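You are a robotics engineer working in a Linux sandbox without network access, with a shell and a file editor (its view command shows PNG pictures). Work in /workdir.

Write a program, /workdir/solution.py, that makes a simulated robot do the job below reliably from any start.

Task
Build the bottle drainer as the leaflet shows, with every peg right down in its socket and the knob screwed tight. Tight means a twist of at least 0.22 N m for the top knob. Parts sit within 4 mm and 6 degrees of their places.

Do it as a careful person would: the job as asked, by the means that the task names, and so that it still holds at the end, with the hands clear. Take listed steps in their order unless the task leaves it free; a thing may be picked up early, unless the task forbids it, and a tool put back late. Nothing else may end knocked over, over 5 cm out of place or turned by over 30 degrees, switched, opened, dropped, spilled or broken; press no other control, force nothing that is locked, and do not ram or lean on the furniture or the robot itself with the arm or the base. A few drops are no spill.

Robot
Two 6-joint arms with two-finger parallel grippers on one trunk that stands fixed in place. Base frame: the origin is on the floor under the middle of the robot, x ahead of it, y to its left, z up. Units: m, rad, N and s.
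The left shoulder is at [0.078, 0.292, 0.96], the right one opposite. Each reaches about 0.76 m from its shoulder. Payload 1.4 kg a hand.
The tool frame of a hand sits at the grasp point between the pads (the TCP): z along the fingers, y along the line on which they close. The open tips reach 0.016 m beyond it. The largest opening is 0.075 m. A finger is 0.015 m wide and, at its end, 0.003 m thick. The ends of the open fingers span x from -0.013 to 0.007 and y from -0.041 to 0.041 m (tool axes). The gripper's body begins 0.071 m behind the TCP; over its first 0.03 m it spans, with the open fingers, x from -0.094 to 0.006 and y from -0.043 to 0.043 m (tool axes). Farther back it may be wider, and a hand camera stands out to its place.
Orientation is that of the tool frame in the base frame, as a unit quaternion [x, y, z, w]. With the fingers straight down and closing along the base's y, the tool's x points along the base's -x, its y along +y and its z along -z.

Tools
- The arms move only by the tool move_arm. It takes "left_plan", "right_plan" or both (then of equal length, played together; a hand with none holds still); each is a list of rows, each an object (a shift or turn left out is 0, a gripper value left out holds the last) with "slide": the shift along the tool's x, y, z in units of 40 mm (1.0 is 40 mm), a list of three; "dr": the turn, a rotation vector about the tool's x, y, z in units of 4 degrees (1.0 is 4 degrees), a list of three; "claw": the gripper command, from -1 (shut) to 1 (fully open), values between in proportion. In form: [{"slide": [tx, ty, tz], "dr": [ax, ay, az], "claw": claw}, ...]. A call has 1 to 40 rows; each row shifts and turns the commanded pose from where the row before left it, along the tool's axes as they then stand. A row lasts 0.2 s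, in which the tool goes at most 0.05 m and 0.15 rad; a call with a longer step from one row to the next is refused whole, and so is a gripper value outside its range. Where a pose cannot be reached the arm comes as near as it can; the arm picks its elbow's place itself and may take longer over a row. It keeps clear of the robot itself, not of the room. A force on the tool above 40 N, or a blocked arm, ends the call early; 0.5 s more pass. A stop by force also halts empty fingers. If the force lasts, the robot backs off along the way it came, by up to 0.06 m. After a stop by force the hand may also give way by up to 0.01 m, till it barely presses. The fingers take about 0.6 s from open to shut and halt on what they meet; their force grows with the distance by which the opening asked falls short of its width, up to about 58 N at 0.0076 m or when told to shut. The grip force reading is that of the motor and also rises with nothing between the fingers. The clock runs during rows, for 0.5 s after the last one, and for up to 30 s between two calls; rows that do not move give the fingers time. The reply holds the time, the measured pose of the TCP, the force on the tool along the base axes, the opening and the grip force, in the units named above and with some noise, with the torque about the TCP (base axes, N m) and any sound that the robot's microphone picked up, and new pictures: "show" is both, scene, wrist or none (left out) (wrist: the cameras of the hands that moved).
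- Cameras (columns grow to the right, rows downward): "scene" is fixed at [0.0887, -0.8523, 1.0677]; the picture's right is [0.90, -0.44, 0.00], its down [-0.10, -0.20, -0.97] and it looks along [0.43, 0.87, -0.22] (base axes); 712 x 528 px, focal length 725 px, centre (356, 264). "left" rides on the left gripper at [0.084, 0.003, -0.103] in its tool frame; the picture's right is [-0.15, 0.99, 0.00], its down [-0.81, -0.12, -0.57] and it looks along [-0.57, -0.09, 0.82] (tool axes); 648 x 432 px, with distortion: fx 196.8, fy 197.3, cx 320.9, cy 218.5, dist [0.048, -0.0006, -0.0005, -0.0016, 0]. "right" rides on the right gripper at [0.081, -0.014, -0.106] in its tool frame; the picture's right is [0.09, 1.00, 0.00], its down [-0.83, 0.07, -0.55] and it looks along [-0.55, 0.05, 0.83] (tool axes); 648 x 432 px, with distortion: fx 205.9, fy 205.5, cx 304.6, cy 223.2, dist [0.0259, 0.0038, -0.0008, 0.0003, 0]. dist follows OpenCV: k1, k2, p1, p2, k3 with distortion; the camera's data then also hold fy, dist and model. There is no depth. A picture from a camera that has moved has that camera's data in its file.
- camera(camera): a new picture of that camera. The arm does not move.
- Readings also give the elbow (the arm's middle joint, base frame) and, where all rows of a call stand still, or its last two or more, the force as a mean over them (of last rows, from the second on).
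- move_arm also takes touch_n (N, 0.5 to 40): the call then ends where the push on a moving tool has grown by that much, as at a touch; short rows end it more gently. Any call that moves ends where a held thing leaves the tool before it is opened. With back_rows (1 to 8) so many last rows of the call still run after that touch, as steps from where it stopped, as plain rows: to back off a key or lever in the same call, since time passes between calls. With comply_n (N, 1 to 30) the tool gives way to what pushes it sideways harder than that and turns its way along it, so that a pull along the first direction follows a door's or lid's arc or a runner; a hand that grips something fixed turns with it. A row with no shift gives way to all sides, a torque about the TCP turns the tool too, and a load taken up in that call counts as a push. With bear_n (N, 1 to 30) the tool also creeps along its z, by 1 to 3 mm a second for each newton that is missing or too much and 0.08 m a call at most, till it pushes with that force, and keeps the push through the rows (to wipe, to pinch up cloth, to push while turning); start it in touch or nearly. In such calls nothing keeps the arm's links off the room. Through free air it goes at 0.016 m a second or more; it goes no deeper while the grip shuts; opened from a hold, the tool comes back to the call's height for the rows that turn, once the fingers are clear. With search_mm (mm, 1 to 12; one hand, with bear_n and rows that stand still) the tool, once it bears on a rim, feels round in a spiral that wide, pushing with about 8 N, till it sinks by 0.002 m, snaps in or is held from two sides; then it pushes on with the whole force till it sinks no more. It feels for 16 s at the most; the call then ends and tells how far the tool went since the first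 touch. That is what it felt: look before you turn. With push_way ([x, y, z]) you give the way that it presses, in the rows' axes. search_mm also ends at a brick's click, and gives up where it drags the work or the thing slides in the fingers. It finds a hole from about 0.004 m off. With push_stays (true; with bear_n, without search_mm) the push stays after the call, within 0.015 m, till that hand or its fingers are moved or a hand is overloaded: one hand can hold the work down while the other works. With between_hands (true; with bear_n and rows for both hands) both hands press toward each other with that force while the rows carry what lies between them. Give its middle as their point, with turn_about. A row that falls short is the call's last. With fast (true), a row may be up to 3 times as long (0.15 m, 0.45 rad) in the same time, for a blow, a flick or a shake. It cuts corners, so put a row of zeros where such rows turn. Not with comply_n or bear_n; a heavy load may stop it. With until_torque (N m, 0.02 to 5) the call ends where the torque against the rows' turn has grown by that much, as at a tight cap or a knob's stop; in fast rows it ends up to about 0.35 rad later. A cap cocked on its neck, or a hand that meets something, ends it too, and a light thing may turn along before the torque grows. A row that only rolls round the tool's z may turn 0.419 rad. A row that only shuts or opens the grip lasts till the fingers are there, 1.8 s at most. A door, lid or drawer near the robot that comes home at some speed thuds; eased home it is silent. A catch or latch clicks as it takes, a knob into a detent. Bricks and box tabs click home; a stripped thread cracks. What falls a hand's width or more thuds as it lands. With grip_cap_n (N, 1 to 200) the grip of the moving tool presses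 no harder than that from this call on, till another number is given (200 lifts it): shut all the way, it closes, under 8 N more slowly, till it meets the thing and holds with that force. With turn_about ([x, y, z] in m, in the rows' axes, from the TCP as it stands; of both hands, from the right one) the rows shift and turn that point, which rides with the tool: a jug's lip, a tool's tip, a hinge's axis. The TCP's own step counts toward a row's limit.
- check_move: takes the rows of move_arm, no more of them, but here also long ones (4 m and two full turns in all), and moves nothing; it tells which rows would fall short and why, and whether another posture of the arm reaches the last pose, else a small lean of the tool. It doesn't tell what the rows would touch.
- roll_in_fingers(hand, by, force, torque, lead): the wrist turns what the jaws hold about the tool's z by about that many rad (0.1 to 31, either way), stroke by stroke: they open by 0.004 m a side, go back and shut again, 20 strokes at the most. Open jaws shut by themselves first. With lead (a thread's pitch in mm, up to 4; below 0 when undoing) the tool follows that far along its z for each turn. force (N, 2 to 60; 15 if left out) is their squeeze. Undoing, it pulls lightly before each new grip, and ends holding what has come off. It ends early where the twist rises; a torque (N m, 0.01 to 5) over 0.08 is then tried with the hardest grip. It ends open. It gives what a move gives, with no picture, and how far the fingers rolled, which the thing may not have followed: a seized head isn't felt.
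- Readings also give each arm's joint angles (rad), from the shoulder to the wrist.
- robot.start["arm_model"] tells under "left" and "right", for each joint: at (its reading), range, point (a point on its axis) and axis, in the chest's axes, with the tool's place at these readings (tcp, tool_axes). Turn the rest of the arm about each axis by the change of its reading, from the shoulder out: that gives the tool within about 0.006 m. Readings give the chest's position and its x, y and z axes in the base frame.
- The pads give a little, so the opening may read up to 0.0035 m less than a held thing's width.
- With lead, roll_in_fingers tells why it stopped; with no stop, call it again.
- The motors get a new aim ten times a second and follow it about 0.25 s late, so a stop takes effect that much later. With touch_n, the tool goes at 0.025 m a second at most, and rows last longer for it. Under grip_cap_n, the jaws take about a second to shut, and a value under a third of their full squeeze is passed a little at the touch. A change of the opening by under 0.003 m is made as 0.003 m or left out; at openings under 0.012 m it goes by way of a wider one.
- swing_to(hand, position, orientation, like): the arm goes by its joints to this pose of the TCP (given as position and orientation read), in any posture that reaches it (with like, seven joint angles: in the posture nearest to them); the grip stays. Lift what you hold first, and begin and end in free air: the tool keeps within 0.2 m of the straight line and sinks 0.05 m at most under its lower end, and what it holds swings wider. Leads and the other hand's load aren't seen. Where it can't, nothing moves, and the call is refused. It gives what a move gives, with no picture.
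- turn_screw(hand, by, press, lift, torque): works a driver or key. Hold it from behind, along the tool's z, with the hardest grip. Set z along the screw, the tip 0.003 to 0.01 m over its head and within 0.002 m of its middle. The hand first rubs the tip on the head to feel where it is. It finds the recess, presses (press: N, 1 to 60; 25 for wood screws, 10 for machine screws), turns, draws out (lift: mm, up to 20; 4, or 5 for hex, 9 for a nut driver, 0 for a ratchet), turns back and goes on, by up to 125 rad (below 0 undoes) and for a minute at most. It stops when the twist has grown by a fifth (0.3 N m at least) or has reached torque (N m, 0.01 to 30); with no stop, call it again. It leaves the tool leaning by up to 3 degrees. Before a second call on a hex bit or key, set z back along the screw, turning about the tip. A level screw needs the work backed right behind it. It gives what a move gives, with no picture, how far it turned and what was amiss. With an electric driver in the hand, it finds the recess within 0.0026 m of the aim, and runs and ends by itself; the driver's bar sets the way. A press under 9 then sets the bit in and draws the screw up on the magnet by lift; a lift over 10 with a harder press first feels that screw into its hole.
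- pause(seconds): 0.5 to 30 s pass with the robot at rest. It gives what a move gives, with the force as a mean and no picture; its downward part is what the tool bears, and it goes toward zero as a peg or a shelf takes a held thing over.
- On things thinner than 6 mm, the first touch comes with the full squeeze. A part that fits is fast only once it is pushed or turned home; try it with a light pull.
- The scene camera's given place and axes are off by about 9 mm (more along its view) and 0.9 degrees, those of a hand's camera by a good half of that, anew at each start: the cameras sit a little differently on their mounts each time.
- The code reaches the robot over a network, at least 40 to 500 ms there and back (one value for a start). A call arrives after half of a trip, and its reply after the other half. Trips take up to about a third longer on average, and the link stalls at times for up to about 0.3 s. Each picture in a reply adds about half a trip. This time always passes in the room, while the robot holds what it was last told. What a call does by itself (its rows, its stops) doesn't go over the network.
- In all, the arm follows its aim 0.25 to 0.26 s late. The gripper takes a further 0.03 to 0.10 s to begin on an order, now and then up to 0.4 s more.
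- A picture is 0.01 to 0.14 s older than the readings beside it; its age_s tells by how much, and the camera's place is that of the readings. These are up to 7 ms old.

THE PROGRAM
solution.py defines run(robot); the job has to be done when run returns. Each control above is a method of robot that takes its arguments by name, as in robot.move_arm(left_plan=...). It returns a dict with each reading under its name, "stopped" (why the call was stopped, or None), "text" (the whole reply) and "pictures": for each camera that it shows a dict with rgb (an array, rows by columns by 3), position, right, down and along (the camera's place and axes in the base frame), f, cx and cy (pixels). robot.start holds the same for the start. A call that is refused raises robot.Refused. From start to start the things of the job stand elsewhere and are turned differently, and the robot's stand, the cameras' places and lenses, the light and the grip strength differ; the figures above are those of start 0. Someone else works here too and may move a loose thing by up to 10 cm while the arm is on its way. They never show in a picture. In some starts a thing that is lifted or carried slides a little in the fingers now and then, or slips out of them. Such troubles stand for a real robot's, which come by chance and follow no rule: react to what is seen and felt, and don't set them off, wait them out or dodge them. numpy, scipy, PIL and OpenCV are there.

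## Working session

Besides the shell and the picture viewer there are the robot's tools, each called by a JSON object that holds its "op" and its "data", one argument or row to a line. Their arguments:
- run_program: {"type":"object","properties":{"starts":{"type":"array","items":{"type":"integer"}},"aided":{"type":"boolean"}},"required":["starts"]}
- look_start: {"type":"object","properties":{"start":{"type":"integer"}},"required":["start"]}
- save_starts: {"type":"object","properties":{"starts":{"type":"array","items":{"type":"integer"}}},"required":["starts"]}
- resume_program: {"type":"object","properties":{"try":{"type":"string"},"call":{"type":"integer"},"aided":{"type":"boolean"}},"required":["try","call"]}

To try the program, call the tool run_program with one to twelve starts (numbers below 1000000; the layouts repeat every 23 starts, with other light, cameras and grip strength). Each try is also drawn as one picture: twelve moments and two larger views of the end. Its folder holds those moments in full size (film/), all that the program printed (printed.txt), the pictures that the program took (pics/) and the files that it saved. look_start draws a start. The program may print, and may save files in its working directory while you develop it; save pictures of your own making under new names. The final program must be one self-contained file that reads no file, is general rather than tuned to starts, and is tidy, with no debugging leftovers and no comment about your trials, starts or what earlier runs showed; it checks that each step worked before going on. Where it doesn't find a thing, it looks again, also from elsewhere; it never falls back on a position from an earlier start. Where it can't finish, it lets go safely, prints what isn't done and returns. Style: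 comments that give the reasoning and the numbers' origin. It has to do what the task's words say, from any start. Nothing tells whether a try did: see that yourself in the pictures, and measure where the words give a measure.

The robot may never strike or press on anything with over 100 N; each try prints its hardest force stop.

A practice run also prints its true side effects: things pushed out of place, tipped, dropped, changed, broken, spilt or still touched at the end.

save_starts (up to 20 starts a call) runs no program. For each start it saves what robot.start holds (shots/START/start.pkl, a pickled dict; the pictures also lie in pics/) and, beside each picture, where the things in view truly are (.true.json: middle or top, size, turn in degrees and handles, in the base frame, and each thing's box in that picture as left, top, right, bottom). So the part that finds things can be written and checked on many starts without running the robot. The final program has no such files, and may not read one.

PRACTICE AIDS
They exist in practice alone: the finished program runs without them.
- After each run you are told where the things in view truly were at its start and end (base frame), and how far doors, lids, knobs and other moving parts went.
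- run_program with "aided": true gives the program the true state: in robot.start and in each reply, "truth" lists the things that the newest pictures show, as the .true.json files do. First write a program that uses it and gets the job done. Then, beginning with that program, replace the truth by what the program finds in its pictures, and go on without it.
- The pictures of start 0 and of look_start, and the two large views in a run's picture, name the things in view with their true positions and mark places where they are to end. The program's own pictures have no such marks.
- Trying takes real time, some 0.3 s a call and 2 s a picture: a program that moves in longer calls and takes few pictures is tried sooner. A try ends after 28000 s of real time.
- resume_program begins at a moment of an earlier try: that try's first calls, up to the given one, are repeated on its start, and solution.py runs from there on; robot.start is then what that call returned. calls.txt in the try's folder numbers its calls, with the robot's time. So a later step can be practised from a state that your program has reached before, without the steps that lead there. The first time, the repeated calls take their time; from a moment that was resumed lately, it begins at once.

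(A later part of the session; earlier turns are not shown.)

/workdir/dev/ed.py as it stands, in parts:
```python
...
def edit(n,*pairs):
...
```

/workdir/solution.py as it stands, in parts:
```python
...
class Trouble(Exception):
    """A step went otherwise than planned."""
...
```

```bash
cd /workdir; cat src/10_geom.py src/30_parts.py src/40_view.py
```

```text
import collections
import contextlib
import functools
import itertools

import cv2
import numpy as np
from scipy.linalg import block_diag
from scipy.sparse.csgraph import dijkstra
from scipy.spatial import ConvexHull
from scipy.spatial.transform import Rotation

MM = 0.001
DEG = np.pi / 180
EX, EY, EZ = np.eye(3)


# ---------------------------------------------------------------- geometry

def norm(v):
    return np.linalg.norm(v, axis=-1)


def unit(v):
    v = np.asarray(v, float)
    return v / np.maximum(norm(v), 1e-12)[..., None]


def rot(v):
    """Rotation matrix of a rotation vector."""
    return cv2.Rodrigues(np.array(v, float))[0]


def rotvec(R):
    """Rotation vector of a rotation matrix (OpenCV's own rounds tiny turns to zero)."""
    v = np.array([R[2, 1] - R[1, 2], R[0, 2] - R[2, 0], R[1, 0] - R[0, 1]]) / 2
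    sine, cosine = norm(v), (np.trace(R[:3, :3]) - 1) / 2
    if cosine < -0.99:
        return cv2.Rodrigues(np.array(R[:3, :3]))[0].ravel()
    return v if sine < 1e-9 else v * np.arctan2(sine, cosine) / sine


def swing(a, b):
    """The smallest rotation that takes direction a to direction b."""
    return rot(unit(np.cross(a, b)) * angle(a, b))


def pose(R=np.eye(3), p=(0, 0, 0)):
    T = np.eye(4)
    T[:3, :3], T[:3, 3] = R, p
    return T


def shift(p):
    return pose(p=p)


def turn(v):
    return pose(rot(v))


def nudge(v):
    """Pose from a shift and a rotation vector."""
    return pose(rot(v[3:6]), v[:3])


def zoom(s):
    return np.diag([s, s, s, 1.0])


inv = np.linalg.inv


def apply(T, X):
    return np.asarray(X) @ T[:3, :3].T + T[:3, 3]


def skew(v):
    return np.array([[0, -v[2], v[1]], [v[2], 0, -v[0]], [-v[1], v[0], 0]])


def adjoint(T):
    """Takes a twist (shift, then turn) in the axes of T to one about the base's origin."""
    A = np.zeros((6, 6))
    A[:3, :3] = A[3:, 3:] = T[:3, :3]
    A[:3, 3:] = skew(T[:3, 3]) @ T[:3, :3]
    return A


def rigid(T):
    """The pose without its scale."""
    return T @ zoom(1 / norm(T[:3, 0]))


def angle(a, b):
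    return np.arctan2(norm(np.cross(a, b)), (a * b).sum(-1))


def heading(T):
    """How far a pose is turned about z."""
    return np.arctan2(T[1, 0], T[0, 0])


def wrap(value, period):
    return (value + period / 2) % period - period / 2
# ---------------------------------------------------------------- the drainer's parts
# Sizes are those of a set at scale 1, measured in close-up pictures; all parts of a set share one
# scale, which the cameras find. Each part's origin is the middle of its foot, with z up.

STACK = 55 * MM         # height of a hub, and of the spacer
BOSS = 30 * MM          # top of the dish's boss, on which the stack rests
POST = 203 * MM         # tip of the post's threaded stud
HEX_TOP = 184 * MM      # where the post's taper ends and its full hexagon begins
RIM = 113.4 * MM        # radius of the dish's blue rim
PEG = 115 * MM
SOCKET = 28 * MM        # depth of a hub's socket
RACK_TOP = 28 * MM
HEX = turn(30 * DEG * EZ)       # the hexagons have their flats on the x axis


def mm(*values):
    return np.array(values, float) * MM


def mouth(azimuth):
    """Pose of a socket's mouth on its hub; the sockets lean outward by 35 degrees."""
    return turn(azimuth * EZ) @ pose(rot(35 * DEG * EY), mm(41.45, 0, 33.4))


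# The green sockets stand on the hexagon's flats, the red ones on its corners.
MOUTHS = {name: [mouth((first + 60 * k) * DEG) for k in range(6)]
          for name, first in (('green hub', 0), ('red hub', 30))}
RACK_HOLES = [shift(mm(x, y, 5)) for x in (-25, 25) for y in (-45, 0, 45)]


def dish_shape(keyed):
    """Until it is known which way the post's hexagon faces, the post counts as round."""
    s = Shape()
    s.lathe(mm((0, 0), (98.1, 0), (98.1, 2)))
    s.torus(RIM, 30.9 * MM, 2.76 * MM)
    s.lathe(mm((21.4, 14.8), (21.4, 15.8), (19.8, 30), (0, 30)))
    r = 9.22 if keyed else 8.8
    s.lathe(mm((r, 32), (r, 184), (4.4, 193.6)), HEX, sides=6 if keyed else 0)
    s.lathe(mm((3.65, 194.6), (3.65, 202.7), (0, 202.7)))
    s.rod(*mm(97, 0, 14), r1=104 * MM)
    s.rod(*mm(20, 0, 30))
    s.rod(*mm(r, 0, 184), HEX, sides=6 if keyed else 12)
    s.rod(*mm(3.65, 184, 202.7))
    ring = s.ring(14)
    for a, b in zip(ring, np.roll(ring, 1, 0)):
        s.solid([r * u + z * EZ for u in (a, b) for r, z in mm((100, 14), (104, 14), (114, 28), (117, 28))])
    return s


def hub_shape(mouths):
    s = Shape()
    s.lathe(mm((32.7, 0), (32.7, 0.4), (0, 0.4)))
    s.lathe(mm((16.15, 2), (16.15, 54.9), (9.55, 54.9), (9.55, 0)), HEX, sides=6)
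    s.rod(*mm(32.7, 0, 1))
    s.rod(*mm(16.15, 0, 54.9), HEX, sides=6)
    s.beads(mm(0, 0, 10), mm(0, 0, 45), 17 * MM)
    for T in mouths:
        s.lathe(mm((10.17, -36), (10.17, 0), (7.9, 0), (6.8, -2)), T)
        s.rod(*mm(10.17, -38, 0), T)
        s.beads(*apply(T, mm((0, 0, -32), (0, 0, -5))), 12 * MM)
    return s


def spacer_shape():
    s = Shape()
    s.lathe(mm((9.5, 0), (16, 0), (16, 54.8), (9.5, 54.8), (9.5, 0)))
    s.rod(*mm(16, 0, 54.8))
    s.beads(mm(0, 0, 10), mm(0, 0, 45), 18 * MM)
    return s


def knob_shape():
    s = Shape(1.5 * MM)
    s.lathe(mm((0, 0), (12.6, 0), (12.6, 14)), tag=DARK)
    s.lathe(mm((12.6, 14), (17, 15.4), (17, 29.4), (12, 32.5)), tag=DARK)
    s.rod(*mm(12.6, 0, 15))
    s.rod(*mm(17, 15.4, 29.4))
    s.beads(mm(0, 0, 12), mm(0, 0, 22), 18 * MM)
    return s


def peg_shape():
    s = Shape(2 * MM)
    s.lathe(mm((0, 0), (5.15, 0), (6.5, 2.25), (6.5, 112.75), (5.15, 115), (0, 115)), tag=SMOOTH)
    s.rod(*mm(6.5, 1, 114))
    s.beads(mm(0, 0, 4), mm(0, 0, 111), 7.5 * MM)
    return s


def rack_shape():
    s = Shape(4 * MM)
    corners = mm((45, 65, 0), (-45, 65, 0), (-45, -65, 0), (45, -65, 0))
    faces, up = (EY, -EX, -EY, EX), RACK_TOP * EZ
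    for k, (a, b) in enumerate(zip(corners, np.roll(corners, -1, 0))):
        s.line(a, b, faces[k], -EZ)
        s.line(a + up, b + up, faces[k], EZ)
        s.line(a, a + up, faces[k], faces[k - 1])
    s.box(corners[2], corners[0] + up)
    return s


SHAPES = {'dish': dish_shape(keyed=False), 'rack': rack_shape(),
          **{name: hub_shape(mouths) for name, mouths in MOUTHS.items()},
          'spacer': spacer_shape(), 'knob': knob_shape(), 'peg': peg_shape()}
KEYED_DISH = dish_shape(keyed=True)


# ---------------------------------------------------------------- the hand
# In the tool's axes, from the gripper's description and its outline in the hand cameras.

OPEN = 0.075


def finger_outline(gap):
    """The edges of both fingers that stand out against the room."""
    s = Shape(1.5 * MM)
    for side in (-1, 1):
        def at(x, thickness, z):
            return mm(x, side * thickness, z) + side * gap / 2 * EY
        s.line(at(6.43, 2.29, 14.95), at(6.43, 7.16, -12.25), EX, side * EY, tag=DARK)
        s.line(at(6.43, 7.16, -12.25), at(6.43, 19.54, -42), EX, side * EY, tag=DARK)
        s.line(at(6.43, 0.5, 14.95), at(6.43, 1.8, 14.95), EX, EZ, tag=DARK)
        s.line(at(4.43, 0, 14.95), at(-7.02, 0, 14.95), -side * EY, 0.1 * EZ, tag=DARK)
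        s.line(at(-7.02, 0, 14.95), at(-36.45, 0, -27), -side * EY, -0.1 * EX, tag=DARK)
    return s


@functools.lru_cache(None)
def hand_shape(gap_mm):
    """The hand's solids, which block its camera's view, and beads that fill it."""
    s, half = Shape(), gap_mm / 2
    z, thickness, back = (15, -12, -27, -42, -52, -64), (2.3, 7.2, 13.4, 19.5, 23, 23), (-7, -26, -36.5, -58, -94, -94)
    for side in (-1, 1):
        for k in range(4):
            s.solid([mm(x, side * (half + u), z[i]) for i in (k, k + 1)
                     for x in (6.4, back[i]) for u in (0, thickness[i])])
        for level in (13, 8, 2, -5, -13, -23, -34, -46, -58):
            r = max(2, np.interp(-level, np.negative(z), thickness) / 2 + 0.5)
            rear = np.interp(-level, np.negative(z), back)
            y = side * (half + r - 0.7)
            s.beads(mm(6.4 - 0.7 * r, y, level), mm(rear + 0.7 * r, y, level), r * MM, 6 * MM)
    width = max(48, half + 24)
    s.box(mm(-94, -width, -80), mm(6.4, width, -52))
    s.box(mm(-80, -36, -200), mm(-8, 36, -80))
    for x in (-10, -33, -56, -79):
        s.beads(mm(x, -36, -76), mm(x, 36, -76), 19 * MM)
    s.beads(mm(-44, 0, -105), mm(-44, 0, -166), 35 * MM)
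    return s


# ---------------------------------------------------------------- fitting shapes to pictures

class Belief:
    """All that the cameras measure (arm errors, table, scale, poses), as one Gaussian."""

    def __init__(self):
        self.x, self.P = np.zeros(0), np.zeros((0, 0))

    def add(self, sigma, mean=0.0):
        at = slice(len(self.x), len(self.x) + len(sigma))
        self.x = np.r_[self.x, np.zeros(len(sigma)) + mean]
        self.P = block_diag(self.P, np.diag(np.square(sigma)))
        return at

    def forget(self, at, keep=0.0):
        self.x[at] *= keep
        self.P[at] *= keep
        self.P[:, at] *= keep

    def loosen(self, at, spread):
        self.P[at, at] += spread @ spread.T

    def tie(self, index, source, factor):
        """Lets one unknown go along with another."""
        self.P[index] += factor * self.P[source]
        self.P[:, index] += factor * self.P[:, source]

    def measure(self, H, value, noise):
        """A Kalman update that discounts a value far from what was expected."""
        S, miss = H @ self.P @ H.T + noise, value - H @ self.x
        gain = self.P @ H.T @ inv(S) / max(1, miss @ inv(S) @ miss / (4 * len(miss)))
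        self.x, self.P = self.x + gain @ miss, self.P - gain @ H @ self.P

    def save(self):
        return self.x.copy(), self.P.copy()

    def restore(self, saved):
        self.x, self.P = saved[0].copy(), saved[1].copy()


def sample(image, px):
    if not px.size:
        return np.zeros(px.shape[:-1] + image.shape[2:], image.dtype)
    flat = px.reshape(len(px), -1, 2).astype(np.float32)
    out = cv2.remap(image, flat, None, cv2.INTER_LINEAR)
    return out.reshape(px.shape[:-1] + image.shape[2:])


class View:
    """A picture freed of lens distortion, with its colour gradients."""

    def __init__(self, picture, camera):
        rgb = np.ascontiguousarray(picture['rgb'], np.uint8)
        self.camera, self.size = camera, np.array(rgb.shape[1::-1])
        self.f, self.centre = picture['f'], np.array([picture['cx'], picture['cy']])
        ideal = np.array([[self.f, 0, self.centre[0]], [0, self.f, self.centre[1]], [0, 0, 1]])
        lens = ideal.copy()
        lens[1, 1] = picture.get('fy', self.f)
        source = cv2.initUndistortRectifyMap(lens, np.array(picture.get('dist', np.zeros(5)), float),
                                             None, ideal, tuple(self.size), cv2.CV_32FC2)[0]
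        self.rgb = cv2.remap(rgb, source, None, cv2.INTER_CUBIC, borderMode=cv2.BORDER_REPLICATE)
        self.valid = np.all((source > 2) & (source < self.size - 3), axis=2)
        self.smooth = cv2.GaussianBlur(self.rgb.astype(np.float32), (0, 0), 0.6)
        self.gx = cv2.Scharr(self.smooth, -1, 1, 0) / 32
        self.gy = cv2.Scharr(self.smooth, -1, 0, 1) / 32
        self.grain = max(0.8, float(np.percentile(norm(self.gx[::3, ::3]), 45)))
        self.fields, self.report = {}, {}

    def project(self, X):
        return self.centre + self.f * X[..., :2] / np.maximum(X[..., 2:], 1e-3)

    def inside(self, px):
        ok = np.all((px > 2) & (px < self.size - 3), axis=-1)
        at = np.where(ok[..., None], px, 0).astype(int)
        return ok & self.valid[at[..., 1], at[..., 0]]

    def agreement(self, px, normal, blur):
        """How well the picture's edges at these pixels run across these normals: -1 to 1."""
        if blur not in self.fields:
            xx, yy, xy = ((a * b).sum(2) for a, b in
                          ((self.gx, self.gx), (self.gy, self.gy), (self.gx, self.gy)))
            field = np.dstack([xx - yy, 2 * xy]) / (xx + yy + (4 * self.grain) ** 2)[..., None]
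            self.fields[blur] = cv2.GaussianBlur(field, (0, 0), blur) * self.valid[..., None]
        nx, ny = normal[..., 0], normal[..., 1]
        found = sample(self.fields[blur], px)
        return found[..., 0] * (nx * nx - ny * ny) + found[..., 1] * 2 * nx * ny

    def edges_near(self, px, normal, dark, reach):
        """The picture's edges across each point: their offsets in pixels and how clear they are."""
        offsets = np.arange(-reach - 1, reach + 1.1, 0.5)
        at = np.clip(px[:, None] + offsets[:, None] * normal[:, None], 1, self.size - 2)
        gx, gy = sample(self.gx, at), sample(self.gy, at)
        nx, ny = normal.T[:, :, None, None]
        slope = gx * nx + gy * ny
        across, along = norm(slope), norm(gx * ny - gy * nx)[:, 1:-1]
        a, b, c = across[:, :-2], across[:, 1:-1], across[:, 2:]
        peak = (b > a) & (b >= c) & (~dark[:, None] | (slope.sum(2)[:, 1:-1] > 0))
        clarity = peak * b ** 2 / (b ** 2 + 4 * along ** 2 + (2.5 * self.grain) ** 2)
        # A weak ripple beside a strong edge is that edge's halo or shadow.
        clarity *= np.minimum(1, 2 * b / (cv2.dilate(b, np.ones((1, 11), np.uint8)) + 1e-6))
        return offsets[1:-1] + 0.25 * peak * (c - a) / np.maximum(2 * b - a - c, 1e-6), clarity


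class Outline:
    """The edge points that some bodies should show in a view, and how each moves with its body."""

    def __init__(self, view, bodies, hiders):
        to_camera = inv(view.camera.pose())
        poses = [to_camera @ body.pose() for body in bodies]
        solids = {h: h.shape.placed(to_camera @ h.pose(), h.halo) for h in [*hiders, *bodies]}
        columns, self.whole = [], np.zeros(len(bodies))
        for k, (body, T) in enumerate(zip(bodies, poses)):
            X, tangent, out, tag, facing = body.shape.edges(inv(T)[:3, 3])
            X = apply(T, X)
            px = view.project(X)
            step = view.project(X + body.shape.spacing * tangent @ T[:3, :3].T) - px
            # Points less than three pixels apart share their blur and count for less.
            weight = np.minimum(norm(step) / 3, 1)
            self.whole[k] = weight[facing].sum()
            i = np.flatnonzero(facing & (X[:, 2] > 0.02) & view.inside(px))
            # Its own solids are shrunk, or they would hide the points that lie on them.
            i = i[~hidden(X[i], merge({**solids, body: body.shape.placed(T, -0.4 * MM)}.values()))]
            normal = unit(step[i] @ [[0, 1], [-1, 0]])
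            outward = view.project(X[i] + MM * out[i] @ T[:3, :3].T) - px[i]
            normal *= np.where((normal * outward).sum(1) < 0, -1, 1)[:, None]
            columns.append((X[i], px[i], normal, weight[i], tag[i] == DARK, np.full(len(i), k)))
        X, self.px, self.normal, self.weight, self.dark, self.owner = map(np.concatenate, zip(*columns))
        # Each body has seven unknowns: a twist about the camera, and how far blur swells its outline.
        n = len(X)
        by_shift = np.concatenate([np.tile(view.f * np.eye(2), (n, 1, 1)),
                                   (view.centre - self.px)[..., None]], axis=2) / X[:, 2, None, None]
        flow = np.zeros((n, 2, len(bodies), 7))
        flow[np.arange(n), :, self.owner] = np.concatenate(
            [by_shift, np.cross(X[:, None], by_shift), self.normal[..., None]], axis=2)
        self.flow = flow.reshape(n, 2, 7 * len(bodies))
        self.across = np.einsum('nij,ni->nj', self.flow, self.normal)
        self.seen = self.total(1)

    def total(self, values):
        return np.bincount(self.owner, self.weight * values, len(self.whole))


class Fit:
    """Corrects the belief until the bodies' edges lie on the picture's (a robust Kalman update).

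    Afterwards seen tells how much edge each body should show and support how much of it is there.
    """

    NOISE = 0.7     # pixels; wider than the scatter of an edge, since neighbours err together
    SLOP = np.r_[mm(0.15, 0.15, 0.3), 0.0006, 0.0006, 0.0006, 0.25]     # errors shared by a whole body

    def __init__(self, belief, view, bodies, hiders, span=35):
        prior, slop = belief.x.copy(), np.tile(self.SLOP, len(bodies)) ** 2
        self.bodies, self.hits = bodies, np.zeros(len(bodies))
        own = np.zeros(len(slop))
        for reach in (None, 5, 3, 2):
            line = Outline(view, bodies, hiders)
            if line.seen.sum() < 3:
                belief.x = prior
                break
            H = self.coupling(view.camera, bodies)
            S = H @ belief.P @ H.T + np.diag(slop)
            if reach is None:
                belief.x = prior + belief.P @ H.T @ np.linalg.solve(S, self.scan(view, line, S, span))
                continue
            offsets, clarity = view.edges_near(line.px, line.normal, line.dark, reach)
            mean, twists = H @ (prior - belief.x), own
            for spread in np.array([0.6, 0.5, 0.4, 0.35, 0.35]) * reach:
                found, trust = self.match(offsets, clarity, line.across @ twists, spread)
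                JW = line.across.T * line.weight * trust / max(self.NOISE, 0.5 * spread) ** 2
                information = JW @ line.across
                gain = inv(np.eye(len(S)) + information @ S)
                pull = gain @ (JW @ (found - line.across @ mean))
                twists = mean + S @ pull
            belief.x, own = prior + belief.P @ H.T @ pull, slop * pull
        else:
            P = belief.P - belief.P @ H.T @ gain @ information @ H @ belief.P
            belief.P = (P + P.T) / 2
            self.hits = line.total(self.match(offsets, clarity, line.across @ twists, 0.8)[1])
        self.seen, self.whole = line.seen, line.whole
        self.support = self.hits / np.maximum(self.seen, 4)
        self.score = self.hits.sum() / max(self.seen.sum(), 4)

    @staticmethod
    def coupling(camera, bodies):
        """How each body's twist about the camera depends on the belief."""
        T = camera.pose()
        # A change of scale about the camera itself doesn't show, so only its shift is left.
        A = np.vstack([np.c_[adjoint(inv(T)), np.r_[T[:3, 3] @ T[:3, :3], 0, 0, 0]], np.zeros(7)])
        motion = camera.motion()
        return np.vstack([A @ (body.motion() - motion) for body in bodies])

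    @staticmethod
    def match(offsets, clarity, expected, spread):
        trust = clarity * np.exp(-0.5 * ((offsets - expected[:, None]) / spread) ** 2)
        best = np.arange(len(trust)), trust.argmax(1)
        return offsets[best], trust[best]

    @staticmethod
    def scan(view, line, S, span):
        """Tries a grid over the least certain ways in which the outline can move; gives the best twists."""
        i = np.searchsorted(np.cumsum(line.weight), (np.arange(200) + 0.5) / 200 * line.weight.sum())
        root = np.linalg.cholesky(S)
        modes = root @ np.linalg.svd(line.across[i] @ root, full_matrices=False)[2][:4].T
        flow = line.flow[i] @ modes
        sigma = np.percentile(np.abs(line.across[i] @ modes), 85, axis=0) + 1e-6
        step = 2.0
        while np.prod(1 + 2 * (np.minimum(3 * sigma, span) // step)) > 9000:
            step += 0.5
        grid = np.array(list(itertools.product(*(np.arange(-k, k + 1) for k in np.minimum(3 * sigma, span) // step))))
        grid *= step / sigma
        if len(grid) == 1:
            return np.zeros(len(S))
        px = line.px[i] + (grid @ flow.reshape(-1, 4).T).reshape(len(grid), -1, 2)
        score = view.agreement(px, line.normal[i], 0.6 * step).mean(1) - 0.002 * norm(grid) ** 2
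        return modes @ grid[score.argmax()]
```

```bash
cd /workdir/dev; cat ed.py; cat build.py; cat dbg.py; cat sum.py; cat v.sh; ls x*.py | tail -5; cat $(ls -t x*.py | head -1)
```

```text
import glob
def edit(n,*pairs):
    p=glob.glob(f'/workdir/src/{n}*.py')[0] if n[0].isdigit() else '/workdir/dev/'+n;s=open(p).read()
    for a,b in zip(pairs[::2],pairs[1::2]):
        if isinstance(a,tuple):
            i=s.index(a[0]);j=s.index(a[1],i+1) if a[1] else len(s);s=s[:i]+b+s[j:]
        else:
            assert s.count(a)==1,(s.count(a),a);s=s.replace(a,b)
    open(p,'w').write(s)
# build.py final | build.py dev [experiment.py] [state.bin]
import sys,glob,re,base64
src=''.join(open(f).read().rstrip('\n')+'\n\n\n' for f in sorted(glob.glob('/workdir/src/[0-9]*.py'))).rstrip('\n')+'\n'
if sys.argv[1]=='final':
    src=''.join(l for l in src.splitlines(True) if not re.match(r'\s*(log|trace|keep|compare)\(',l) and not l.rstrip().endswith('# dev'))
else:
    src+='\n\n'+open('/workdir/dev/dbg.py').read()
    if len(sys.argv)>3: src+='\nSTATE=base64.b64decode(%r)\n'%base64.b64encode(open(sys.argv[3],'rb').read())
    if len(sys.argv)>2: src+='\n\n'+open(sys.argv[2]).read()
compile(src,'solution.py','exec')
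open('/workdir/solution.py','w').write(src)
print(len(src.splitlines()),'lines')
# development only: printing and overlays
import pickle, time, sys, traceback, zlib, base64
np.set_printoptions(suppress=True, linewidth=200, precision=3)
DBG = dict(shots=0, level=0, n=0, calls=0, t=0, truth=[], file=None, save=True, states=True)
def log(level, *a):
    if DBG['file']: print(*a, file=DBG['file'], flush=True)
    if level <= DBG['level']: print(*a)
def overlay(scene, view, k=1.5, text=''):
    im = cv2.resize((255*(view.rgb/255.)**.8).astype(np.uint8), None, fx=k, fy=k, interpolation=cv2.INTER_CUBIC)
    if scene.known():
        o = Outline(view, scene.known(), scene.hiders(view))
        if len(o.px):
            tr = Fit.match(*view.edges_near(o.px, o.normal, o.dark, 2), np.zeros(len(o.px)), .9)[1]
            keep = np.diff(np.r_[0, np.cumsum(o.weight)//1]) > 0
            for p, t in zip(o.px[keep], tr[keep]):
                q = ((p+.5)*k-.5)*8
                cv2.circle(im, (int(q[0]), int(q[1])), 5, (0, 255, 255) if t > .35 else (255, 0, 255), -1, cv2.LINE_AA, 3)
    im = np.ascontiguousarray(im[::-1, ::-1])
    cv2.putText(im, str(text), (5, 25), 0, 0.7, (255, 255, 0), 2)
    return im
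class Pick(pickle.Pickler):
    def persistent_id(s, o):
        if isinstance(o, Spy): return 'robot'
        if isinstance(o, Shape):
            for k, v in [*SHAPES.items(), ('keyed', KEYED_DISH)]:
                if v is o: return 'shape:' + k
        if isinstance(o, type) and o.__module__ == Shape.__module__: return 'class:' + o.__name__
def dumps(o):
    import io; f = io.BytesIO(); Pick(f, 2).dump(o); return zlib.compress(f.getvalue(), 1)
def loads(b, robot=None):
    import io
    class Un(pickle.Unpickler):
        def persistent_load(s, i):
            if i == 'robot': return robot
            k, n = i.split(':')
            return globals()[n] if k == 'class' else {**SHAPES, 'keyed': KEYED_DISH}[n]
    return Un(io.BytesIO(zlib.decompress(b))).load()
def trace(crew, arm, view, T0):
    S = crew.scene; DBG['n'] += 1; E = inv(T0) @ arm.hand.pose()
    who = '<'.join(f.name for f in traceback.extract_stack()[-2:-6:-1] if f.name not in ('look', 'run', '<module>', '_run_code'))
    rep = ' '.join('%s%s %.2f/%d' % (t.name[:3], '!' * t.lost, S.support(view, t), S.tally(view, t)[1]) for t in S.things if t in view.report and (t.name != 'peg' or t.parent not in S.racks))
    log(1, 'P%d c%d t%.0f' % (DBG['n'], DBG['calls'], DBG['t']), arm.name, who, (E[:3, 3]*1e3).round(1), rep, 'z %.4f s %.3f' % (S.table.height, S.table.scale))
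    for t in S.things:
        if t.parent is arm.hand: log(1, '   in hand', (t.in_parent()[:3, 3]*1e3).round(1), t.in_parent()[:3, 2], 'x', (S.belief.x[t.at]*1e3).round(1), 'gap', arm.hand.gap)
    if DBG['save']:
        with open('views.pkl', 'ab') as f: pickle.dump(dict(n=DBG['n'], shot=view.shot, arm=arm.name, state=[(a.hand.motors, a.hand.drive, a.hand.gap) for a in crew.arms], T=view.camera.pose(), who=who), f)
        cv2.imwrite('o%03d.jpg' % DBG['n'], overlay(S, view, 1.5, '%d %s %s' % (DBG['n'], arm.name[0], who))[..., ::-1], [1, 85])
def keep(crew, name):
    if DBG['states']: open('s_%s_c%d.bin' % (name, DBG['calls']), 'wb').write(dumps(crew))
_view_init = View.__init__
def _init(s, picture, camera):
    _view_init(s, picture, camera); s.shot = DBG['shots']
View.__init__ = _init
class Spy:
    def __init__(s, robot):
        s.r = robot; s.start = robot.start; s.Refused = robot.Refused; DBG['file'] = open('dbg.txt', 'w'); DBG['truth'] = robot.start.get('truth', [])
        with open('calls.pkl', 'wb') as f: pickle.dump(('start', {**s.start, 'pictures': {c: {k: v for k, v in p.items() if k != 'rgb'} for c, p in (s.start.get('pictures') or {}).items()}}), f)
    def __getattr__(s, n):
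        def call(**kw):
            DBG['calls'] += 1
            r = getattr(s.r, n)(**kw); DBG['t'] = r.get('time', DBG['t'])
            if n != 'camera': DBG['last'] = r
            else: DBG['shots'] += 1
            with open('calls.pkl', 'ab') as f: pickle.dump((n, {**r, 'pictures': {c: {k: v for k, v in p.items() if k != 'rgb'} for c, p in (r.get('pictures') or {}).items()}}), f)
            if r.get('truth'): DBG['truth'] = r['truth']
            odd = [l for l in r['text'].split('\n') if l and not l.startswith(('time', 'left', 'right', 'chest', 'stops so far'))]
            if odd and n != 'camera': log(1, '   >>', n, DBG['calls'], odd)
            return r
        return call
NAMES = {'drip dish': 'dish', 'wooden spacer': 'spacer', 'top knob': 'knob', 'drainer peg': 'peg', 'peg block': 'rack'}
def compare(crew, level=1):
    out = []
    for t in DBG['truth']:
        n = NAMES.get(t['name'], t['name']); c = [x for x in crew.scene.known() if x.name == n]
        if not c: continue
        mid = lambda x: apply(x.pose(), EZ * {'peg': .0575, 'dish': .1015, 'knob': .017, 'rack': .014}.get(n, .0275))
        x = min(c, key=lambda x: norm(mid(x) - t['centre']))
        if n == 'peg' and x.parent in crew.scene.racks and norm(mid(x) - t['centre']) < .012: continue
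        out.append('%s %s' % (n[:3], ((mid(x) - t['centre']) * 1e3).round(1)) + (' %.1f' % wrap(np.arctan2(*x.pose()[1::-1, 0]) / DEG - t.get('yaw', 0), 60) if n in ('dish', *MOUTHS) else ''))
    log(level, '   vs truth', '; '.join(out))
# sum.py run : one line per step
import sys,re,glob
for d in sorted(glob.glob('/workdir/runs/'+sys.argv[1].replace('_','_start')+('' if '_' in sys.argv[1] else '_*'))):
    print('==',d.split('/')[-1]);cur=[];P=0;c=0
    for l in open(d+'/dbg.txt'):
        w=l.replace('[',' ').replace(']',' ').split()
        if not w: continue
        if re.match(r'P\d+',w[0]): P=w[0];c=w[1]
        elif w[0]=='near': k=0
        elif w[0]=='in' and w[1]!='hand':
            k+=1
            if k>3: cur.append('i(%.0f,%.0f,%.0f)'%tuple(map(float,w[1:4])))
        elif w[0]=='tip' and abs(float(w[1]))>1.5: cur.append('tip'+w[1])
        elif w[0]=='push': last='p%s(%.0f,%.0f,%.1f)'%(w[1],float(w[2]),float(w[3]),float(w[4])+float(w[5]));cur=[x for x in cur if not x.startswith('p') or x is not cur[-1]]+[last]
        elif w[0]=='proud': cur.append('PR%s%s'%(w[1],'T' if float(w[2])>.47 and float(w[4])<1.5 else 'F'))
        elif w[0]=='turned': cur.append('T'+w[1])
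        elif w[0]=='found' and int(str(P)[1:] or 0)>21: cur.append('F:'+w[1])
        elif w[0]=='second' and w[3]=='True' and int(str(P)[1:] or 0)>21: cur.append('S'+w[2])
        elif w[0]=='TROUBLE': cur.append('!!'+' '.join(w[w.index('P')-4:w.index('P')]))
        elif w[0]=='done' and w[1] not in('raise','find') and w[-2]!='table':
            if len(sys.argv)>2 or len(cur)>3 or any(x.startswith('PR') and (abs(float(x[2:-1]))>2 or x[-1]!='T') for x in cur): print(P,c,w[2][:3],w[3][:5],w[-3][:1],' '.join(cur)[:330])
            cur=[]
        elif w[0]=='done': cur=[]
#!/bin/bash
# v.sh run fromP toP [extra exclude]
sed -n "/^P$2 /,/^P$3 /p" /workdir/runs/${1/_/_start}/dbg.txt | grep -v -E "cand|LAG|option|key |fingers 0${4:+|$4}" | sed 's/ z 0\..*//; s/  */ /g; s/\[ /[/g; s/\. / /g; s/ \]/]/g' | cut -c1-${W:-150}
x4.py
x5.py
x6.py
x7.py
x8.py
def tr(): return [(t['centre'],t['yaw'],{k:v for k,v in t.items() if 'tilt' in k}) for t in DBG['truth'] if 'dish' in t['name']]
def run(robot):
    c=loads(STATE,Spy(robot));S=c.scene
    try:
        for h,lift,tq,n in ((178,0,.5,6),(178,12,.4,6),(178,17,.3,6),(178,22,.2,6),(168,7,.5,6)):
            GRIPS['dish']=GRIPS['dish']._replace(height=h*MM)
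            arm,grip,share=c.plan_swing(S.dish,-60*DEG)
            c.grasp(arm,S.dish,grip);T0=arm.hand.pose();log(1,'TEST',h,lift,tr())
            P=c.arc(T0,-60*DEG,STILL,2*n+1)
            W=wrench(lift*EZ,T0[:3,3],-tq*EZ)
            arm.follow(np.array([T0]*3),wrenches=np.linspace(0,1,4)[1:,None]*wrench(lift*EZ,T0[:3,3]))
            log(1,'  X lifted',((arm.hand.pose()-T0)[:3,3]*1e3).round(1),arm.force,arm.torque,arm.hand.gap)
            for k in range(n):
                arm.follow(P[2*k+1:2*k+3],wrenches=W)
                log(1,'  X',k,((arm.hand.pose()-T0)[:3,3]*1e3).round(1),(rotvec(arm.hand.pose()@inv(T0))/DEG).round(1),arm.force,arm.torque,arm.hand.gap)
            arm.way_out=LIFTS[-1]@arm.hand.pose()
            arm.follow(np.array([P[-1]]*4),wrenches=np.linspace(1,0,5)[1:,None]*W)
            c.let_go(arm,S.dish,np.linspace(-60*DEG,0,7));log(1,'  X end',tr());c.back_off(arm)
    except Exception: log(0,traceback.format_exc()[-700:])
```

```bash
cd /workdir/dev; cat > e1.py <<'EOF'
from ed import edit
edit('90','''            raise Trouble(f'there is no place to put the {thing.name} down')
        self.enter''','''            raise Trouble(f'there is no place to put the {thing.name} down')
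        self.tries += 1
        self.enter''')
EOF
python e1.py; cd ..; python dev/build.py dev; python -m pyflakes solution.py 2>&1 | head
```

```text
2432 lines
python3.13: No module named pyflakes
```

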